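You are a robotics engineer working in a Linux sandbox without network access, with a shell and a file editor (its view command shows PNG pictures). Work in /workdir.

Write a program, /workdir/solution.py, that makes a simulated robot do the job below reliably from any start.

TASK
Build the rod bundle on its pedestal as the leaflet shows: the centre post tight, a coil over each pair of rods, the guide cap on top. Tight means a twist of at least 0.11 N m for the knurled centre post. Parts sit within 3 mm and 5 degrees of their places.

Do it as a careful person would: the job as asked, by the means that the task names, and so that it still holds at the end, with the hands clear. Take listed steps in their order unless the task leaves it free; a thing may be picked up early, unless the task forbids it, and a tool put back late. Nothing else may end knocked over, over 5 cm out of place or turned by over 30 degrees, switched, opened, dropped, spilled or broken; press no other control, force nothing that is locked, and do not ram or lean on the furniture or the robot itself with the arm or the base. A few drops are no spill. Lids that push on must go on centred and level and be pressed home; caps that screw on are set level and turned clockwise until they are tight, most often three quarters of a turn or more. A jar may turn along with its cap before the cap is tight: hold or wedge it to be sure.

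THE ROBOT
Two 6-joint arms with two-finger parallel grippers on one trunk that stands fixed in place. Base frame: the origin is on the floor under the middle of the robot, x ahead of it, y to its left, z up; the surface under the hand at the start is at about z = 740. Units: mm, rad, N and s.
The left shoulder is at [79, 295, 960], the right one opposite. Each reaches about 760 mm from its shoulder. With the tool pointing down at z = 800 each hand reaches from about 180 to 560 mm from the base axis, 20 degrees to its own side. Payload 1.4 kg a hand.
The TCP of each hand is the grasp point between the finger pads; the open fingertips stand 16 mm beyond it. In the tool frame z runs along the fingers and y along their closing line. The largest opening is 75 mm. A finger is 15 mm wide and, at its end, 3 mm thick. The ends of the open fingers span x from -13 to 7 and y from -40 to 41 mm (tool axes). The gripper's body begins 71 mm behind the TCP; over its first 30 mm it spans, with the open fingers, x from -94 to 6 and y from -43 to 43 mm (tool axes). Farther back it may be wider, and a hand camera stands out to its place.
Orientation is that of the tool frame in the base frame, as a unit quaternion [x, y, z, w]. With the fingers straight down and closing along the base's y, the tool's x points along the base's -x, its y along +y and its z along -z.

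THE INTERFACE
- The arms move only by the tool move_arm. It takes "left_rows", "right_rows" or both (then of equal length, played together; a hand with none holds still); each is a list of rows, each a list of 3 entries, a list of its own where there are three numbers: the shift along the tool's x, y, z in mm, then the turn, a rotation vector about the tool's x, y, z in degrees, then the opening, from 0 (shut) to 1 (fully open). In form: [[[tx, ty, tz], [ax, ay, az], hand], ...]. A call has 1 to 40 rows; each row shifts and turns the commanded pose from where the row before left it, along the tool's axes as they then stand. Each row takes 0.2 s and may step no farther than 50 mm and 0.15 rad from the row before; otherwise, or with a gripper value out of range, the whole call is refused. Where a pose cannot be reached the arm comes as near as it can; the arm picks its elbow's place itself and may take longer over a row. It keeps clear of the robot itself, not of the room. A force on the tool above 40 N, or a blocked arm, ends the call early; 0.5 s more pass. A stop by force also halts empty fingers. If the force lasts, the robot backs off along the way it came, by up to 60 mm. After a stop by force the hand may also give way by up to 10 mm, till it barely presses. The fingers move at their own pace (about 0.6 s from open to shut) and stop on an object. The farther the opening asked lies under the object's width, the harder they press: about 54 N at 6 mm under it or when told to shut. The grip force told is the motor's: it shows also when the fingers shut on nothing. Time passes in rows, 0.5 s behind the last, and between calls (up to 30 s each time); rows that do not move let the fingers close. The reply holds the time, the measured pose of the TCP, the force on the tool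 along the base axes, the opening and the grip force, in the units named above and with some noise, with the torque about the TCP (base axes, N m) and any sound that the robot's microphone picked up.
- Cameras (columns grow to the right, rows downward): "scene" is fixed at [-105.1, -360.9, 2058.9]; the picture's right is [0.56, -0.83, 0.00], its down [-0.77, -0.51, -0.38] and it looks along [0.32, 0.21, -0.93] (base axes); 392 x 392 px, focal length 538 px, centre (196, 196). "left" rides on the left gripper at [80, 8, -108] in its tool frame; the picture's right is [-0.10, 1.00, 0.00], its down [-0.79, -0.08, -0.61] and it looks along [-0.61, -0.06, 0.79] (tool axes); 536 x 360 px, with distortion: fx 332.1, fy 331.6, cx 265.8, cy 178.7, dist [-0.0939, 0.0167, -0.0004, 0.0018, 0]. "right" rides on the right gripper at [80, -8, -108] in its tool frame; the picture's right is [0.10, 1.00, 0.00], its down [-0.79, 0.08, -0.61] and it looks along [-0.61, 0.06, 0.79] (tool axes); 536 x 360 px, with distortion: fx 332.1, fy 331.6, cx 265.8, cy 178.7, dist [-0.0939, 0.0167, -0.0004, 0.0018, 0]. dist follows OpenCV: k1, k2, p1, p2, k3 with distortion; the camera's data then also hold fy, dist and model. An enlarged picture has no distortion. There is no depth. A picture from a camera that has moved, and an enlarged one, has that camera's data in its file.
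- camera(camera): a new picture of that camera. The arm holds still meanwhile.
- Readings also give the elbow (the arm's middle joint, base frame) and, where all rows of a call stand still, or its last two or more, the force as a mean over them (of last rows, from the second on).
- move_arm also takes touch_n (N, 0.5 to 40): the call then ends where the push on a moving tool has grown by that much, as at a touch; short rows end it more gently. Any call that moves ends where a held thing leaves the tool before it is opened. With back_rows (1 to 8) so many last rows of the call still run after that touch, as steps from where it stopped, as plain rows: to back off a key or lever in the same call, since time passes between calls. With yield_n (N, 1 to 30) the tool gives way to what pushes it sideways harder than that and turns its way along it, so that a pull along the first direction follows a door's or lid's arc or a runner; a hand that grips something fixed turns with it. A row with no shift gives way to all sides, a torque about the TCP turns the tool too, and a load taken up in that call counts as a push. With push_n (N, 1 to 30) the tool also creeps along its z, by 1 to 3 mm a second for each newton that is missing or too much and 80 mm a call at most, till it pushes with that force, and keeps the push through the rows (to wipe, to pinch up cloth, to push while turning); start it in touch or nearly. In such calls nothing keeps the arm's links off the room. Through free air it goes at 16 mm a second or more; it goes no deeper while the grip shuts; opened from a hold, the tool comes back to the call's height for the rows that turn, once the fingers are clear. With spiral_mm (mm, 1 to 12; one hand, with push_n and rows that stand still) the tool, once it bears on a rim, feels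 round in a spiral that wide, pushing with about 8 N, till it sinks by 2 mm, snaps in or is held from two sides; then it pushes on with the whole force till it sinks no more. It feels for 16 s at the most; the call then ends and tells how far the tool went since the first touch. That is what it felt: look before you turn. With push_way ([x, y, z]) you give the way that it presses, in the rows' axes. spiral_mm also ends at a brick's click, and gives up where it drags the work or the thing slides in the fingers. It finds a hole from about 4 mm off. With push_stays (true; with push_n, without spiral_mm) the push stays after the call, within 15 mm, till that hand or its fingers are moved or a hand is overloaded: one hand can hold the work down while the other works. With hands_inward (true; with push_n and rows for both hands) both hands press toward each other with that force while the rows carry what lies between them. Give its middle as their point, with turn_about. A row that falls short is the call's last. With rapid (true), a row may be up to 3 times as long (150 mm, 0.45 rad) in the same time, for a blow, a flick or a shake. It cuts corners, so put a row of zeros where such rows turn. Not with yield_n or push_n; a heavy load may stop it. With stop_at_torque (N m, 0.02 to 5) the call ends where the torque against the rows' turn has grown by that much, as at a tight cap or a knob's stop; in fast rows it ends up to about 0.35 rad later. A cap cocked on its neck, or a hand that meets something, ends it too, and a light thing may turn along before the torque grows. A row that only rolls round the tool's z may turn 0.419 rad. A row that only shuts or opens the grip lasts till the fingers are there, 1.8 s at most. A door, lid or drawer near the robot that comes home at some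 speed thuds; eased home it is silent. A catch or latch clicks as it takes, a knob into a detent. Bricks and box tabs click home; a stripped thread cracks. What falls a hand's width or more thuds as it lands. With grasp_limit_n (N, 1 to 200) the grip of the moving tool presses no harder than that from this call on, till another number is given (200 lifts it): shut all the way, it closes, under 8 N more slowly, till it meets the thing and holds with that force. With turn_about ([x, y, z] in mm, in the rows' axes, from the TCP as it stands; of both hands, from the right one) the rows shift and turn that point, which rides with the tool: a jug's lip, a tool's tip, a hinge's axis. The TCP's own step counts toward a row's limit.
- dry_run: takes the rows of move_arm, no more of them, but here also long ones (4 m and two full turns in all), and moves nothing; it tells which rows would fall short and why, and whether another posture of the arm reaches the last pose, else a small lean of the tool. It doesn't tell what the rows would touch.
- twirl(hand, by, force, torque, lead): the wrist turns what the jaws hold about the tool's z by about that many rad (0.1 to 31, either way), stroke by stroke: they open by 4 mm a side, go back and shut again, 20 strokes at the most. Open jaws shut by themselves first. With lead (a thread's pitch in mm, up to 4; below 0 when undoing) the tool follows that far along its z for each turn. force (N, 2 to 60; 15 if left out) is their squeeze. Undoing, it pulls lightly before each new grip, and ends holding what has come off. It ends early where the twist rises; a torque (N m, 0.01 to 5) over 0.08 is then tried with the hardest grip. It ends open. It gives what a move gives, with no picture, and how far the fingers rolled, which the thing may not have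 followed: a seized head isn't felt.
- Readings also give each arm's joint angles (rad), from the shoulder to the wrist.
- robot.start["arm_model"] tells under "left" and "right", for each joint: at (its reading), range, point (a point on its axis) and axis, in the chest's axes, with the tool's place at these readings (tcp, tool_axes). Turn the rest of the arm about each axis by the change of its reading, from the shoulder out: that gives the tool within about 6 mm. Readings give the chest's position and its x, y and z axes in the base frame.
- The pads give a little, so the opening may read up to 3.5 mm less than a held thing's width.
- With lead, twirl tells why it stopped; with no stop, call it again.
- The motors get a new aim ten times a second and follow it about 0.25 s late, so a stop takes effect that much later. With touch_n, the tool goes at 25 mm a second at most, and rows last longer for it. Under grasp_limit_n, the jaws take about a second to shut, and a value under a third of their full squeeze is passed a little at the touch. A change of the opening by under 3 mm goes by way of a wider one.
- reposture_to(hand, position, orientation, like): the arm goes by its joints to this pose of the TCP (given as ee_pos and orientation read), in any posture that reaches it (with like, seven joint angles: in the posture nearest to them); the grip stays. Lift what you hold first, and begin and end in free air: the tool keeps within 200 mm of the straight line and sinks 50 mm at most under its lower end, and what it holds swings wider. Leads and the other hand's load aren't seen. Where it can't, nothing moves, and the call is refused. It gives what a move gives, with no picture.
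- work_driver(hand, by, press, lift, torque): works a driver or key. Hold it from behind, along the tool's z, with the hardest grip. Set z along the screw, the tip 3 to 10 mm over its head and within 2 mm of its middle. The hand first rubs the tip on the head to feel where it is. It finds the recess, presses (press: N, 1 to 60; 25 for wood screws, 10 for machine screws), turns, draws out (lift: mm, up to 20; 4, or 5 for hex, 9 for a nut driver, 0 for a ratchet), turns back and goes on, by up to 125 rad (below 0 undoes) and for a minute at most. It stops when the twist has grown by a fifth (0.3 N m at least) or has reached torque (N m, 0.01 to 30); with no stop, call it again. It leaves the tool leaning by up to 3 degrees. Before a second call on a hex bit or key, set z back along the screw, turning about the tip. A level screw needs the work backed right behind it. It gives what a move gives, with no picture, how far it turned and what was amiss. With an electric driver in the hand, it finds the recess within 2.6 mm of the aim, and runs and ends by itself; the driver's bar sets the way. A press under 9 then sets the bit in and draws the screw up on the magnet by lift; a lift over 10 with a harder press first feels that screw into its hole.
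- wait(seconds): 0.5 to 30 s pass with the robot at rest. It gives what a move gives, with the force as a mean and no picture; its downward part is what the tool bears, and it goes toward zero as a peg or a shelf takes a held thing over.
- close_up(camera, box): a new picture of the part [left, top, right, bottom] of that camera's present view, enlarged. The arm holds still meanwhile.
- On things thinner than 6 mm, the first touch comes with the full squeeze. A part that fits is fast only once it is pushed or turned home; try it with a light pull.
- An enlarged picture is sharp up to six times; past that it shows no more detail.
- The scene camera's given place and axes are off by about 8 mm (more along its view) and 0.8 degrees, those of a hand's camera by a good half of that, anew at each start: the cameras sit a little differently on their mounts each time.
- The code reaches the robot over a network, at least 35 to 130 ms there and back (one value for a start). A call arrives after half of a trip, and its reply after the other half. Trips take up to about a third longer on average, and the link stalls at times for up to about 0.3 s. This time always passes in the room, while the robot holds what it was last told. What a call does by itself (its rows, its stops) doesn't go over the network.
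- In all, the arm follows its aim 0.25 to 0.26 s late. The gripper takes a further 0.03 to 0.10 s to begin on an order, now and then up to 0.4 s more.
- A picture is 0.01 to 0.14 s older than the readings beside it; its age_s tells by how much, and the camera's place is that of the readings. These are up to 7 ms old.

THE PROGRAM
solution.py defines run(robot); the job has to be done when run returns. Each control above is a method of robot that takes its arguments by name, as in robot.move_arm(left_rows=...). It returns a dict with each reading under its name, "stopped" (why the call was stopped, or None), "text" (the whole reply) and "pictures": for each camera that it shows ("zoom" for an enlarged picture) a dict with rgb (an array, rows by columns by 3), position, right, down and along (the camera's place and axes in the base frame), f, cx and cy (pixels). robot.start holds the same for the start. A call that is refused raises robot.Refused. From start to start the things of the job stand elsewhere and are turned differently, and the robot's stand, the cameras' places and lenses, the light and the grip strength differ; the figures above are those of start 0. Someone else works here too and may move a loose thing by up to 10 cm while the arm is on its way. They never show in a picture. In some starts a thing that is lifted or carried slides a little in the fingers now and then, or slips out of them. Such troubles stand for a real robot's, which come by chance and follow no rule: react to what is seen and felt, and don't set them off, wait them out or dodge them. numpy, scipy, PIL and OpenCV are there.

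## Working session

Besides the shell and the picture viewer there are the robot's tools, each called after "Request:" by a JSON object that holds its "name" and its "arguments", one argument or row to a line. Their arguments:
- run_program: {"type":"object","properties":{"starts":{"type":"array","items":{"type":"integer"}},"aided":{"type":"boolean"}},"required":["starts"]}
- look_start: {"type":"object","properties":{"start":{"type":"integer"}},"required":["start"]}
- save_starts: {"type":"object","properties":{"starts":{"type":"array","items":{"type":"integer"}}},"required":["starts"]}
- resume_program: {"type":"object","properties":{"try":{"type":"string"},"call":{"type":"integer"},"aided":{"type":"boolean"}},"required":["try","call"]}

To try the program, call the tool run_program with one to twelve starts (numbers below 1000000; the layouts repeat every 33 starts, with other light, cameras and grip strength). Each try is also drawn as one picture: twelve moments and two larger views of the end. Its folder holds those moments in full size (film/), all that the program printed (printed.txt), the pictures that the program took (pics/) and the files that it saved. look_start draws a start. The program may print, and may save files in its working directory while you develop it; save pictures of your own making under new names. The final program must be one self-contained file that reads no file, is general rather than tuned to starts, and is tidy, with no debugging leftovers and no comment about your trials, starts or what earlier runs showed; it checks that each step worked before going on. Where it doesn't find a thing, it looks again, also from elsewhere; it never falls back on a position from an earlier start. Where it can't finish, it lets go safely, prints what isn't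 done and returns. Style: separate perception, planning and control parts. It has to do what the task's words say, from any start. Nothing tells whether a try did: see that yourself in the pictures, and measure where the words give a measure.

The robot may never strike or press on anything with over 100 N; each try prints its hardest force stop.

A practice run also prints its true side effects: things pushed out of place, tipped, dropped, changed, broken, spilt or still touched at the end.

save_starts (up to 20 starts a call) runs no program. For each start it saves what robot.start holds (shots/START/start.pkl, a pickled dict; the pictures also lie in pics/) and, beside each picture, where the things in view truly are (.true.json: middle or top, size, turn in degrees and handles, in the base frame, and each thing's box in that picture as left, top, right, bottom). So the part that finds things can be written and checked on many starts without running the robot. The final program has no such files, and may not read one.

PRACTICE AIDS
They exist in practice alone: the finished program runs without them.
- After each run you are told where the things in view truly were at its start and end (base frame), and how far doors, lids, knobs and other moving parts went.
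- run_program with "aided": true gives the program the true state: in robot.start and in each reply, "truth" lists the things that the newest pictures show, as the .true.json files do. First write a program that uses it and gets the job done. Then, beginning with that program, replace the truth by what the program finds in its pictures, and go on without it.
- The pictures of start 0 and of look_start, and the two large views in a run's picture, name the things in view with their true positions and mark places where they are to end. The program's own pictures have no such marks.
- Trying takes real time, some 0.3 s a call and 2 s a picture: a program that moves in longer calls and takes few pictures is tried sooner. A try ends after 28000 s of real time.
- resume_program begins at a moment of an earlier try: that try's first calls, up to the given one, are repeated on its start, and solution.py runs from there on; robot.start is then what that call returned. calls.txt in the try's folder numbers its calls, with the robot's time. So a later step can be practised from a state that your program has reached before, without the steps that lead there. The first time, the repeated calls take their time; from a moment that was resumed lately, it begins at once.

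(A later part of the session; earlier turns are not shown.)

```bash
cd /workdir && cat src/h_job.py
```

```text
# =====================================================================================
# The job
# =====================================================================================
class Unfinished(Exception):
    """A step failed for good."""


class Job:
    TIGHT = 0.25  # N m; well over the twist asked, as the reading includes the wrist's friction
    PECKS = 9
    PARK = {"left": -0.25, "right": -0.5}  # swing of each arm at rest
    TRIES = 7
    # Swing, yaw and pitch in degrees, radius and height of the poses from which a hand surveys its side.
    SURVEY = ((0, 50, 10, 300, 290), (30, 25, 20, 340, 260), (30, -75, 10, 260, 260), (0, -100, 0, 340, 260),
              (0, -50, 10, 260, 260))

    def __init__(self, robot):
        self.arms = [Arm(robot, "left"), Arm(robot, "right")]
        self.scene = Scene()
        self.pedestal = None
        self.seats = {}  # the seats of each kind of part
        self.ways = []  # the ways of looking that were tried for the present step
        self.sweeps = {arm: 0 for arm in self.arms}

    def park(self, arm):
        goal = arm.raised(self.PARK[arm.side])
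        if abs(arm.joints - goal).max() > 0.1:
            arm.travel(self.scene, goal)

    def nearest(self, point):
        """The arms, the nearest to a point first."""
        return sorted(self.arms, key=lambda arm: distance(arm.kinematics.base, point))

    def take_over(self, arm):
        """Clears the way for one arm."""
        for other in self.arms:
            if other is not arm:
                self.park(other)

    # ---- getting to know the table
    def survey_poses(self, arm):
        """Joint angles high over one side of the table, a little different each time."""
        aside = (0, 14, -14, 28)[self.sweeps[arm] % 4]
        self.sweeps[arm] += 1
        q = np.array([arm.raised((swing + aside) * DEG, yaw * DEG, pitch * DEG, radius, height)
                      for swing, yaw, pitch, radius, height in self.SURVEY])
        return q[hand_clearance(self.scene, arm, q, Gripper.FULL) > 15]

    def sweep(self, arm):
        """Wide pictures from high up, each with its joint angles."""
        self.take_over(arm)
        shots = []
        for joints in self.survey_poses(arm):
            arm.travel(self.scene, joints, Gripper.FULL)
            shots.append((arm.look(), arm.joints))
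        return shots

    def find_fingers(self, arm, shots):
        """Corrects the place of the camera on the hand by where it sees the fingers."""
        steady = copy(shots[0][0])
        steady.image = np.mean([view.image for view, _ in shots], axis=0)
        steady.camera, steady.hidden = arm.mount, 0 * steady.hidden
        fingers = find_fingertips(steady, arm.width)
        note("fingers", fingers.score, fingers.pose[:3, 3])
        if fingers.score < 0.5:
            raise Setback(f"the {arm.side} camera doesn't show its fingers")
        arm.mount = inverse(fingers.pose) @ arm.mount

    def sight_pedestal(self, arm, view, joints, place, floors):
        seen = recognise(view, arm.palette.masks(view)["cream"], PEDESTAL, place, PEDESTAL.postures, floors, 2)
        if seen is None or seen.score < 0.7 or len(visible_edges(view, PEDESTAL, seen.pose)) < 110:
            return []
        return [Sighting(arm.kinematics, joints, replace(seen, pose=arm.mount @ inverse(view.camera) @ seen.pose))]

    def wide_views(self, shots):
        views = [(arm, arm.reseat(view, joints)) for arm in shots for view, joints in shots[arm]]
        return [(view, arm.palette.masks(view)) for arm, view in views]

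    def take_stock(self, shots):
        """Lists the things that the wide pictures of both arms show."""
        views = self.wide_views(shots)
        self.scene.bounds, self.scene.spots = table_bounds(views), bare_spots(views)
        self.scene.things = [self.pedestal, find_leaflet(views)]
        for shape in (COLLAR, POST, CAP, COIL):
            update_stock(self.scene, views, shape)
        rack = spot_rack(self.scene, views)
        if merit(rack) < 15:
            raise Setback("the rack isn't seen")
        self.scene.things += [rack, *racked_rods(rack)]

    def prepare(self):
        shots, sightings = {}, []
        for arm in self.arms:
            arm.set_opening(Gripper.FULL)
            shots[arm] = self.sweep(arm)
            arm.palette = Palette([view for view, _ in shots[arm]])
            self.find_fingers(arm, shots[arm])
            for view, joints in shots[arm]:
                view = arm.reseat(view, joints)
                for place in blob_places(view, arm.palette.masks(view)["cream"], PEDESTAL):
                    sightings += self.sight_pedestal(arm, view, joints, place, TABLE_Z + np.arange(-45, 46, 15))
        if not sightings:
            raise Setback("the pedestal isn't seen")
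        sightings = agreeing(sightings)
        self.pedestal = calibrate(sightings)
        self.take_stock(shots)
        for arm in self.arms[::-1]:
            self.take_over(arm)
            centre = self.pedestal.pose[:3, 3]
            options, _ = viewpoints(self.scene, arm, centre, (230, 280, 330), gap=38)
            for q in spread_out(options, 7):
                arm.travel(self.scene, q)
                view = arm.look(centre, 230)
                sightings += self.sight_pedestal(arm, view, arm.joints, centre, TABLE_Z + np.arange(-15, 16, 15))
            self.pedestal = calibrate(sightings)
            note("calibrated", arm.side, len(sightings), self.pedestal)
            if sum(sighting.kinematics is arm.kinematics for sighting in sightings) < 4 or self.pedestal.score < 0.4:
                raise Setback(f"the {arm.side} camera's views of the pedestal don't agree")
        self.take_stock(shots)

    def search(self, shape):
        """Looks over the table, the likeliest places first, until all parts of a kind are known."""
        for _ in range(3 if self.scene.loose(shape) else 9):
            arm, joints, clear = plan_search(self.scene, self.arms)
            self.take_over(arm)
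            arm.travel(self.scene, joints, Gripper.FULL)
            view = arm.look()
            note("search", view)
            self.scene.chances *= 1 - 0.7 * clear
            if shape is ROD:
                update_rods(self.scene, view, arm.palette.masks(view))
            else:
                update_stock(self.scene, [(view, arm.palette.masks(view))], shape, upset=True)
            if self.scene.missing(shape) <= 0:
                return

    # ---- close looks
    def among(self, view, target=None):
        """A view with all that may hide a thing in it."""
        loads = [arm.load for arm in self.arms if arm.held is not None and arm.held is not target]
        return view.among([thing for thing in self.scene.things + loads if thing is not target])

    def see(self, view, thing, mm=1.5, degrees=1.0):
        """A known thing as a view shows it."""
        seen = refit(self.among(view, thing), thing, mm, degrees)
        note("see", self.among(view, thing), seen, (replace(thing),), untwist(inverse(thing.pose) @ seen.pose))
        return seen

    def aligned(self, view, *others):
        """A view with its camera put right by the pedestal, the collar and others, as far as it shows them."""
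        view = copy(view)
        for base in [*self.scene.bases, *others]:
            seen = self.see(view, base, 1.5, 0.4)
            if seen.score > 0.6 and seen.found > 35:
                view.camera, view.exact = base.pose @ inverse(seen.pose) @ view.camera, True
        return view

    def look_aside(self, arm, thing, point, unlike, mm, *view_options):
        """A picture of a point of a thing, from a side that is new for this step."""
        self.take_over(arm)
        joints = side_view(self.scene, arm, thing, point, [*unlike, *self.ways], *view_options)
        arm.travel(self.scene, joints, Gripper.FULL)
        view = arm.look(point, mm)
        self.ways.append(point - view.eye)
        return view

    def close_look(self, arm, part, unlike=()):
        """A view of a part, with what stands in front of it hidden, and its masks."""
        view = self.scene.unhidden(self.look_aside(arm, part, part.middle, unlike, 60 + 1.3 * part.shape.size), part)
        return view, arm.palette.masks(view)

    def inspect_rack(self, arm, rack, unlike):
        view = self.look_aside(arm, rack, rack.middle + 45 * UP, unlike, 350, 0.5, (230, 280))
        masks = arm.palette.masks(view)
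        seen = find_rack(self.scene, view, masks, rack.middle, self.scene.places_taken(rack))
        note("rack", view, seen, (replace(rack),))
        if seen.score < 0.72 or seen.found < 40:
            raise Setback("the rack isn't seen clearly")
        self.scene.move_rack(rack, seen)
        for rod in self.scene.rods_in(rack):
            if nose_absent(view, masks, rod):
                self.scene.forget(rod)

    def inspect_stray(self, arm, rod, unlike):
        """How a rod lies that isn't in the rack, from two sides."""
        views = [self.close_look(arm, rod, unlike) for _ in range(2)]
        known = [other for other in self.scene.things if other.shape is ROD and other is not rod]
        fits = [trace_rod(self.scene, pair, pixel) for pair in (views, views[::-1])
                for pixel in stray_noses(self.scene, *pair[0], known)[:2]]
        seen = max(fits or [Thing(ROD, rod.pose)], key=lambda fit: merit(fit) - distance(fit.middle, rod.middle) / 5)
        note("stray1", views[0][0], seen, (views, replace(rod)))
        note("stray2", views[1][0], seen)
        return seen

    def inspect_part(self, arm, part, unlike):
        """How a part lies; if one look leaves that open, from two sides."""
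        shape = part.shape
        view, masks = first = self.close_look(arm, part, unlike)
        seen = refit_nearby(view, part, 1.5, 1.5)
        note("inspect", view, seen, (replace(part),))
        for postures in (shape.postures, shape.upsets):
            if seen.score < 0.88 and len(postures):
                floors = self.scene.floors(shape, part.middle)
                other = recognise(view, masks[shape.colour], shape, part.middle, postures, floors)
                seen = max(seen, other or seen, key=merit)
                note("inspect", view, seen)
        if seen.score < 0.85 and masks[shape.colour].any():
            part.pose = seen.pose if seen.score > 0.5 else part.pose
            views = [first, self.close_look(arm, part)]
            fits = [fit_in_all([view for view, _ in views], seen)]
            if fits[0].score < 0.85:
                fits.append(recognise_anyhow(views, shape, seen.middle) or fits[0])
            seen = max(fits, key=merit)
            note("inspect1", views[0][0], seen)
            note("inspect2", views[1][0], seen)
        return seen

    def inspect(self, arm, part, unlike):
        """Finds out from close by how a part lies.  For a rod in the rack, the rack tells that."""
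        holder = self.scene.holder(part)
        if holder is not part:
            return self.inspect_rack(arm, holder, unlike)
        seen = (self.inspect_stray if part.shape is ROD else self.inspect_part)(arm, part, unlike)
        if seen.score < 0.5:
            self.scene.forget(part)
            raise Setback(f"the {part.shape.name} isn't where it was")
        part.pose, part.cov, part.score, part.inspected = seen.pose, seen.cov, seen.score, True

    def check_hold(self, arm, view):
        """Measures how the part sits in the hand."""
        if not arm.holds:
            raise Setback(f"the {arm.held.shape.name} slipped out of the fingers")
        note("before", remember(arm.held))
        arm.held = fit_held(self.among(view, arm.held), arm.palette.masks(view), arm.tool, arm.held)
        note("held", self.among(view, arm.held), arm.load, (arm.tool, remember()), untwist(shift(-PAD) @ arm.held.pose @ inverse(remember().pose) @ shift(PAD)))

    def confirm(self, arm, view, seat):
        """Brings the pose of a part up to date, if a hand's view shows it in its seat."""
        part, view = seat.part, self.among(view, seat.part)
        seen = refit(self.scene.singled_out(view, part), part, 0.2, 0.2)
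        note("confirm", view, seen, untwist(inverse(seat.pose) @ seen.pose), float(np.sqrt(seen.cov[5, 5]) / DEG), view.exact, float(colour_share(view, arm.palette.masks(view), seen)))
        in_place = (seen.tilt < 4 * DEG and abs(seat.height(seen)) < 2.5
                    and distance(seen.pose[:3, 3], seat.pose[:3, 3]) < 5)
        plain = seen.score > 0.7 and seen.found > 15 and colour_share(view, arm.palette.masks(view), seen) > 0.22
        if in_place and plain and (view.exact or not part.shape.limits):
            part.pose, part.cov, part.score = seen.pose, seen.cov, seen.score

    def review(self, seats, arm=None):
        """Looks from several sides until it is known how each part sits; gives the seats where none is seen."""
        ways = []
        while len(ways) < 4 + len(seats) and not all(seat.measured for seat in seats):
            parts = [seat.part for seat in seats if not seat.measured]
            point = (np.mean([part.middle for part in parts], axis=0) + seats[0].base.middle) / 2
            arms = sorted(self.nearest(point), key=lambda other: other is not arm)
            arm, joints = plan_look(self.scene, arms, parts, point, ways)
            self.take_over(arm)
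            arm.travel(self.scene, joints)
            view = self.aligned(arm.look(point, 190))
            ways.append(point - view.eye)
            for seat in seats:
                self.confirm(arm, view, seat)
        return [seat for seat in seats if not seat.part.score]

    # ---- taking a part
    def choose(self, seat):
        """The loose part that is best taken for a seat, seen from close by, and the way to take it."""
        shape, scene = seat.shape, self.scene
        if scene.missing(shape) > 0:
            self.search(shape)
        while True:
            if not scene.loose(shape):
                raise Setback(f"no {shape.name} is to be seen")
            parts = sorted(scene.loose(shape), key=lambda part: scene.holder(part) is not part)
            grasp, part = plan_fetch(scene, self.arms, parts, seat)
            if part.inspected:
                break
            eyes = [(rise(LIFT) @ part.pose @ grasp.frame @ grasp.arm.mount)[:3, 3]] if grasp.arm else []
            self.inspect(grasp.arm or self.nearest(part.middle)[0], part, [part.middle - eye for eye in eyes])
        if grasp.arm:
            return grasp, part
        push = plan_freeing(scene, self.arms, part) if scene.holder(part) is part else Push()
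        if push.arm is None:
            scene.distrust(part)
            raise Setback(f"the {shape.name} is out of the fingers' reach")
        self.push(push, part)
        scene.lose(part)
        raise Setback(f"the {shape.name} had to be pushed clear")

    def push(self, push, part):
        """Pushes or pulls a part, aiming by a look from just above."""
        arm = push.arm
< truncated lines 294-357 >
...re < 0.4 and len(visible_edges(self.among(view, seat.base), base.shape, base.pose)) > 60:
            raise Setback(f"the {base.shape.name} isn't seen where it was")
        seen = replace(seat, base=base) if base and base.score > 0.5 and base.found > 25 else seat
        leans = []
        for rod in seat.rods:
            upright = seen.pose @ inverse(seat.pose) @ shift(rod.pose[:3, 3])
            fit = fit_edges(self.among(view, rod), Thing(ROD, upright, spread(upright, 0.7, (1.5, 1.5, 0.1))))
            note("tip", self.among(view, rod), fit, fit.top - apply(upright, UP * ROD.LENGTH))
            if fit.score > 0.5 and fit.found > 12:
                leans.append(fit.top - apply(upright, UP * ROD.LENGTH))
        return view, seen, np.mean(leans or [np.zeros(3)], axis=0) * (1, 1, 0)

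    def rod_foot(self, arm, view, mouth):
        """Where a rod that was pressed down stands, and whether that is plainly beside the hole."""
        foot, end = arm.load.pose[:3, 3], foot_on(view, arm.load.pose, mouth[2])
        note("foot", None if end is None else end - mouth, foot - mouth)
        if end is None:
            return None, False
        beside = distance(end, mouth) > (4.5 if foot[2] < mouth[2] - 7 else 2.3)
        if beside and 10 < distance(end, foot) < 30:
            swung = apply(inverse(arm.tool), end + 4 * unit(foot - end))
            arm.held = replace(arm.held, pose=with_foot_at(arm.held.pose, swung))
            note("grounded", view, arm.load, end - foot)
        away = unit((mouth - view.eye) * (1, 1, 0))
        if distance(end, mouth) < 4.5 and -2.3 < (end - mouth) @ away < 0.5:
            # A rod just beyond the hole can't be told from the hole, and seems to end at its near rim.
            end = end + (3 - (end - mouth) @ away) * away
        return end, beside

    def enter(self, arm, seat):
        """Pecks with the held part until it sinks into its seat; a look at each miss corrects the aim.

        Gives the seat as it was last seen and the pose of the tool for it, or nothing."""
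        before, is_rod = arm.load, seat.shape is ROD
        view, seen, aside = self.line_up(arm, seat)
        aim = shift(aside) @ rise(seat.entry) @ seen.pose @ inverse(arm.held.pose)
        lowest = aim[2, 3] - 10
        arm.anchor()
        for peck in range(self.PECKS):
            swung = angle_between(arm.load.pose[:3, 2], before.pose[:3, 2])
            if distance(arm.load.middle, before.middle) > 5 or swung > 4 * DEG:
                break
            arm.peck(aim)
            note("peck", arm.load.pose[:3, 3] - (rise(seat.entry) @ seen.pose)[:3, 3], arm.force)
            before = arm.load
            if is_rod or seen.depth(arm.load) < 2.5:
                view, seen, aside = self.line_up(arm, seat)
            in_air = seen.depth(arm.load) < -2.5 and arm.tool[2, 3] < aim[2, 3] - 3
            end, beside = self.rod_foot(arm, view, seen.mouth) if is_rod and not in_air else (None, False)
            if not beside and (-2 if is_rod else 2.5) < seen.depth(arm.load) < seat.inside:
                arm.straight(rise(-10.0) @ aim)
                note("more", arm.load.pose[:3, 3] - (rise(seat.entry) @ seen.pose)[:3, 3], arm.force)
                before = arm.load
                if is_rod or seen.depth(arm.load) < seat.inside:
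                    view, seen, aside = self.line_up(arm, seat)
            foot = apply(arm.load.pose, seat.shape.foot)
            miss = ((foot if end is None else end) - seen.mouth - aside) * (1, 1, 0)
            centred = seat.shape is POST and np.linalg.norm(miss) < 1.3
            if not beside and np.linalg.norm(miss) < 7 and seen.depth(arm.load) > seat.inside - 1.5 * centred:
                return seen, shift(-aside / 2) @ rise(-seat.entry) @ aim
            if in_air:
                aim = rise(max(-4.0, lowest - aim[2, 3])) @ aim
            stray = 0.7 * np.sqrt(max(peck - 1, 0)) * turn("z", 2.4 * peck)[:3, 0]
            yaw = untwist(inverse(arm.load.pose) @ seen.pose)[5]
            note("miss", miss, yaw / DEG, beside, in_air)
            aim = shift(stray - miss) @ turned_about(aim, turn("z", yaw), foot)
        return None, None

    def sink(self, arm, seat, goal, drop):
        """Lowers a part that has entered its seat; tells whether it got so deep that it may be let go."""
        arm.bearing = seat.shape.weight if drop else arm.bearing
        start = max(seat.entry - 8, drop)
        for level in np.linspace(start, drop, int(np.ceil((start - drop) / 35)) + 1)[1:]:
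            arm.straight(rise(level) @ goal, 7.0)
            note("sink", arm.load.pose[:3, 3] - seat.pose[:3, 3], level, arm.force)
            if seat.stops(arm.load, level):
                return not seat.stops(arm.load, max(seat.drops))
        if seat.shape is CAP:
            arm.bearing = CAP.weight
            arm.settle(rise(2.0) @ goal, 0.9, PAD, 3)
            arm.straight(rise(-2.5) @ arm.kinematics.tool(arm.wanted))
            note("centred", arm.load.pose[:3, 3] - seat.pose[:3, 3], arm.force)
        return True

    def place(self, arm, seat):
        """Puts the held part into a seat and lets it go."""
        for _ in range(3):
            held, drop, cost = plan_seating(self.scene, arm, seat)
            if not np.isfinite(cost):
                raise Setback(f"the {seat.shape.name} can't be fitted as it is held")
            arm.held = held
            note("place", seat.shape.name, seat.pose[:3, 3], drop, cost)
            arm.travel(self.scene, arm.kinematics.joints(rise(seat.entry + HOVER) @ seat.pose @ inverse(held.pose)))
            seen, goal = self.enter(arm, seat)
            if seen and self.sink(arm, seen, goal, drop):
                break
            arm.bearing = seat.shape.weight
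            arm.straight(rise(max(seat.entry + HOVER - seat.height(arm.load), 0.0)) @ arm.kinematics.tool(arm.wanted))
        else:
            raise Setback(f"the {seat.shape.name} doesn't go in")
        arm.relax()
        arm.held = None
        arm.set_opening(arm.width + 1 + RELEASE)
        arm.anchor()
        self.presume(seat)
        arm.straight(rise(seat.clear_height(drop) - drop) @ arm.tool)

    def presume(self, seat):
        """Counts a part as being in a seat."""
        seat.part = Thing(seat.shape, seat.pose, spread(seat.pose, 1.0, 1.0), inspected=True,
                          fitted=seat in self.seats[seat.shape])
        self.scene.things.append(seat.part)

    def lay_down(self, arm, onward=()):
        """Puts the held part on the table in whatever way it sits in the fingers."""
        goal = plan_laying_down(self.scene, arm, onward)
        arm.travel(self.scene, arm.kinematics.joints(rise(LIFT) @ goal))
        arm.anchor()
        arm.straight(goal, 6.0)
        self.scene.things.append(Thing(arm.held.shape, arm.load.pose, spread(arm.load.pose, 3, 3)))
        arm.held, arm.bearing = None, 0.0
        arm.set_opening(arm.width + 1 + RELEASE)
        arm.straight(rise(LIFT) @ goal)

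    def deliver(self, seat):
        """Brings a part to a seat, if need be by way of a resting place; gives the arm that put it there."""
        for _ in range(4):
            if not any(arm.held for arm in self.arms):
                self.take(*self.choose(seat))
            arm = next(arm for arm in self.arms if arm.held)
            hold = [Grasp(0.0, arm, inverse(arm.held.pose), arm.width, arm.width)]
            onward = that_seat(self.scene, all_grasps(self.arms, seat.shape), seat)
            way, goal = plan_delivery(self.scene, hold, onward, seat)
            if way.arm is None:
                self.lay_down(arm, onward)
                continue
            self.place(arm, goal)
            if goal is seat:
                return arm
        raise Setback(f"the {seat.shape.name} can't be brought to its place")

    def verify(self, seat, arm=None):
        """Makes sure that a part sits in its seat, first from where the arm that has worked on it stands."""
        seat.doubt()
        if arm and not seat.shape.limits:
            self.confirm(arm, self.aligned(arm.look(seat.part.middle, 190)), seat)
        if self.review([seat], arm):
            self.scene.lose(seat.part)
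            seat.part = None
            raise Setback(f"the {seat.shape.name} isn't in its place")

    def correct(self, seat):
        """Pushes a part that has come to rest askew or off the middle, until it sits well."""
        extra = 0.0
        for _ in range(4 if seat.shape.limits else 0):
            push, before = plan_correction(self.scene, self.arms, seat, extra), seat.part.pieces()[0]
            if push is None or push.arm is None:
                return
            self.push(push, seat.part)
            self.verify(seat, push.arm)
            extra = extra + 1.2 if distance(seat.part.pieces()[0], before).max() < 1 else 0.0

    def fit(self, seat):
        self.verify(seat, None if seat.part else self.deliver(seat))
        self.correct(seat)

    # ---- tightening the post
    def tighten(self, arm, post):
        """Turns the post by small steps with the hardest grip; tells whether the twist rose to TIGHT."""
        arm.set_opening(0, grasp_limit_n=200)
        arm.relax()
        twists = [0.0]
        while len(twists) < 14 and np.mean(twists[-2:]) < self.TIGHT:
            turned = turned_about(arm.kinematics.tool(arm.wanted), turn("z", -3 * DEG), post.middle)
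            arm.follow([arm.kinematics.joints(turned)], rest=2, may_stop=True)
            twists.append(arm.moment[2])
        note("tighten", np.array(twists) * 100)
        arm.relax()
        arm.set_opening(POST.LOOSE)
        return np.mean(twists[-2:]) >= self.TIGHT

    def screw_down(self, seat):
        """Turns the post, stroke by stroke, until it is tight; gives the arm that did it."""
        post = seat.part
        arm, tools = plan_stroke(self.scene, self.arms, post)
        note("stroke", arm.side, len(tools))
        self.take_over(arm)
        arm.travel(self.scene, arm.kinematics.joints(rise(LIFT) @ tools[0]), POST.LOOSE)
        arm.anchor()
        arm.straight(tools[0])
        start, turns, tight, stroke = seat.place[2, 3], 0.0, False, tools
        while turns < 7 and not tight:
            arm.settle(stroke[0], 2.0, PAD, 2)
            arm.set_opening(0, grasp_limit_n=20)
            if abs(arm.width + 1 - POST.grips[0].width) > 3:
                arm.set_opening(POST.LOOSE)
                raise Setback("the fingers missed the post")
            reply = arm.follow(arm.kinematics.joints(rise(-3.0) @ stroke[2::2]), rest=2, rapid=True,
                               stop_at_torque=0.08, may_stop=True)
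            reached = int(np.argmin(angle_between(tools[:, :3, 1], arm.tool[:3, 1])))
            turns += max(reached, 10) * STROKE_STEP / 360
            note("turn", turns, reply["stopped"] is not None, arm.width, arm.moment * 100)
            seat.place = rise(max(start - turns * POST.LEAD, COLLAR.HUB))
            post.pose, stroke = seat.pose, rise(seat.place[2, 3] - start) @ tools
            arm.relax()
            arm.set_opening(POST.LOOSE)
            arm.anchor()
            arm.follow(arm.kinematics.joints(stroke[:reached + 1:2][::-1]), rapid=True)
            if reply["stopped"] or start - turns * POST.LEAD < COLLAR.HUB - 0.4:
                arm.settle(stroke[0], 1.5, PAD, 2)
                tight = self.tighten(arm, post)
        arm.anchor()
        arm.straight(rise(LIFT) @ arm.tool)
        if not tight:
            raise Setback("the post doesn't get tight")
        seat.place = rise(COLLAR.HUB)
        post.pose = seat.pose
        return arm

    def screw_on(self, seat):
        if seat.part is None:
            seat.place = rise(COLLAR.HUB + POST.THREAD)
        self.fit(seat)
        arm = self.screw_down(seat)
        self.verify(seat, arm)
        self.seats[COLLAR][0].doubt()
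        self.review(self.seats[COLLAR], arm)

    # ---- setbacks
    def recover(self, seat):
        """Finds out whether the hands still hold what they took.  What slipped over its seat may be in it."""
        for arm in self.arms:
            arm.anchor()
            if arm.held is not None:
                arm.follow([], rest=2)
                if not arm.holds:
                    self.scene.lose(arm.load)
                    if seat and distance(arm.load.middle[:2], seat.pose[:2, 3]) < 20:
                        self.presume(seat)
                    arm.held, arm.bearing = None, 0.0

    def persist(self, step, *seats):
        """Does a step, for a seat if one is given, and tries it anew after a setback."""
        self.ways, reason = [], None
        for arm in self.arms:
            arm.shunned = []
        for _ in range(self.TRIES):
            try:
                if reason:
                    self.recover(*seats or [None])
                return step(*seats)
            except (Setback, np.linalg.LinAlgError) as setback:
                reason = str(setback)
                print(f"Setback: {reason}")
                for arm in self.arms:
                    arm.shunned.append(arm.goal)
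        raise Unfinished(reason)

    def leave(self):
        """Sets down what a hand still holds, and takes both hands away."""
        for arm in self.arms:
            if arm.holds:
                self.lay_down(arm)
        for arm in sorted(self.arms, key=lambda arm: abs(arm.tool[1, 3])):
            self.park(arm)

    # ---- the leaflet's steps
    def mount(self, shape):
        self.seats[shape] = plan_seats(self.scene, self.arms, shape)
        for seat in self.seats[shape]:
            self.persist(self.screw_on if shape is POST else self.fit, seat)

    def look_over(self):
        """Checks that the parts with a loose fit still sit well, now that all are on."""
        seats = self.seats[COIL] + self.seats[CAP]
        for seat in seats:
            seat.doubt()
        if self.review(seats):
            raise Unfinished("a part isn't seen in its place")
        for seat in seats:
            self.correct(seat)
            note("final", seat.shape.name, seat.offset, seat.skew / DEG)
        if any(np.linalg.norm(seat.offset) > 3 or abs(seat.skew) > 5 * DEG for seat in seats):
            raise Unfinished("a part doesn't sit well")


def run(robot):
    job = Job(robot)
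    steps = [("finding the parts", job.persist, job.prepare)]
    steps += [(f"fitting the {shape.name}" + "s" * (shape.count > 1), job.mount, shape)
              for shape in (COLLAR, POST, ROD, COIL, CAP)]
    steps += [("the last check", job.persist, job.look_over)]
    try:
        while steps:
            _, step, argument = steps[0]
            step(argument)
            steps.pop(0)
        print("The rod bundle is built.")
    except Exception as failure:
        print(f"Stopped: {failure}.  Not done: {', '.join(name for name, *_ in steps)}.")
    try:
        job.persist(job.leave)
    except Unfinished as failure:
        print(f"The hands could not be taken away: {failure}.")
```

```bash
cd /workdir && sed -n 290,362p src/h_job.py
```

```text
    def push(self, push, part):
        """Pushes or pulls a part, aiming by a look from just above."""
        arm = push.arm
        self.take_over(arm)
        note("push", arm.side, push.cost, push.way, push.length, push.touch[:3, 2], push.touch[:3, 0])
        arm.travel(self.scene, arm.kinematics.joints(rise(LIFT) @ push.pose(-RUN_UP)), push.opening)
        arm.anchor()
        arm.straight(rise(20.0) @ push.pose(-RUN_UP), rest=2)
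        view = arm.look(part.middle, 150)
        drift = view.camera @ inverse(self.aligned(view, part).camera)
        push = replace(push, touch=shift(apply(drift, part.middle) - part.middle) @ push.touch)
        arm.straight(push.pose(-RUN_UP), 6.0)
        arm.settle(push.pose(-RUN_UP), 1.0, TIP, 2)
        arm.straight(push.pose(push.length), max(2.0, push.length / 8))
        arm.settle(push.pose(push.length), 1.2, TIP, 1)
        note("pushed", apply(arm.tool, TIP) - apply(push.pose(push.length), TIP), arm.force)
        if push.opening:
            arm.straight(rise(-4.0) @ arm.kinematics.tool(arm.wanted))
            arm.set_opening(0, grasp_limit_n=200)
            note("pull", arm.width)
            arm.relax()
            arm.straight(rise(1.5) @ push.pose(push.length - DRAW), 6.0)
            arm.set_opening(push.opening)
        else:
            arm.anchor()
            arm.straight(push.pose(push.length - RUN_UP - 2), 4.0)
        arm.straight(rise(LIFT) @ arm.tool)

    def take(self, grasp, part):
        arm, shape = grasp.arm, part.shape
        self.take_over(arm)
        note("grasp", grasp, part)
        arm.travel(self.scene, plan_hover(grasp, part), grasp.opening)
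        view = self.among(arm.look(part.middle, 30 + shape.size), part)
        seen = refit_nearby(view, part, 1.5, 1.0)
        note("above", view, seen, (replace(part),), untwist(inverse(part.pose) @ seen.pose))
        if seen.score < (0.5 if self.scene.letdowns(part) else 0.72):
            self.scene.distrust(part)
            raise Setback(f"the {shape.name} isn't seen where it was")
        part.pose, part.cov, part.inspected = seen.pose, seen.cov, False
        goal = part.pose @ grasp.frame
        arm.anchor()
        arm.straight(rise(arm.tool[2, 3] - goal[2, 3] - 5) @ goal)
        arm.straight(rise(20.0) @ goal)
        arm.straight(goal, 6.0)
        arm.settle(goal, 2.0, PAD)
        if shape is ROD and part.tilt > 80 * DEG:
            arm.straight(rise(-5.0) @ arm.kinematics.tool(arm.wanted))
        arm.set_opening(0, grasp_limit_n=200)
        note("closed", arm.width, untwist(inverse(goal) @ arm.tool))
        if abs(arm.width + 1 - grasp.width) > 3:
            arm.set_opening(grasp.opening)
            raise Setback(f"the fingers missed the {shape.name}")
        self.scene.things.remove(part)
        arm.held, arm.gripped = pinched(shape, inverse(arm.tool) @ part.pose, grasp.frame), arm.width
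        arm.relax()
        arm.bearing = shape.weight
        arm.straight(rise(LIFT) @ arm.tool)

    # ---- fitting a part
    def line_up(self, arm, seat):
        """Looks at the held part and its seat.  Gives the view, the seat as seen, and how far its mouth lies aside."""
        points = np.vstack([*arm.load.pieces(), circle(40, seat.mouth, 12), circle(40, seat.mouth - 30 * UP, 12)])
        view = arm.look((points.min(0) + points.max(0)) / 2, 0.75 * distance(points.min(0), points.max(0)))
        self.check_hold(arm, view)
        base = seat.base and self.see(view, seat.base, 1.5, 0.5)
        if base and base.score < 0.4 and len(visible_edges(self.among(view, seat.base), base.shape, base.pose)) > 60:
            raise Setback(f"the {base.shape.name} isn't seen where it was")
        seen = replace(seat, base=base) if base and base.score > 0.5 and base.found > 25 else seat
        leans = []
        for rod in seat.rods:
            upright = seen.pose @ inverse(seat.pose) @ shift(rod.pose[:3, 3])
```

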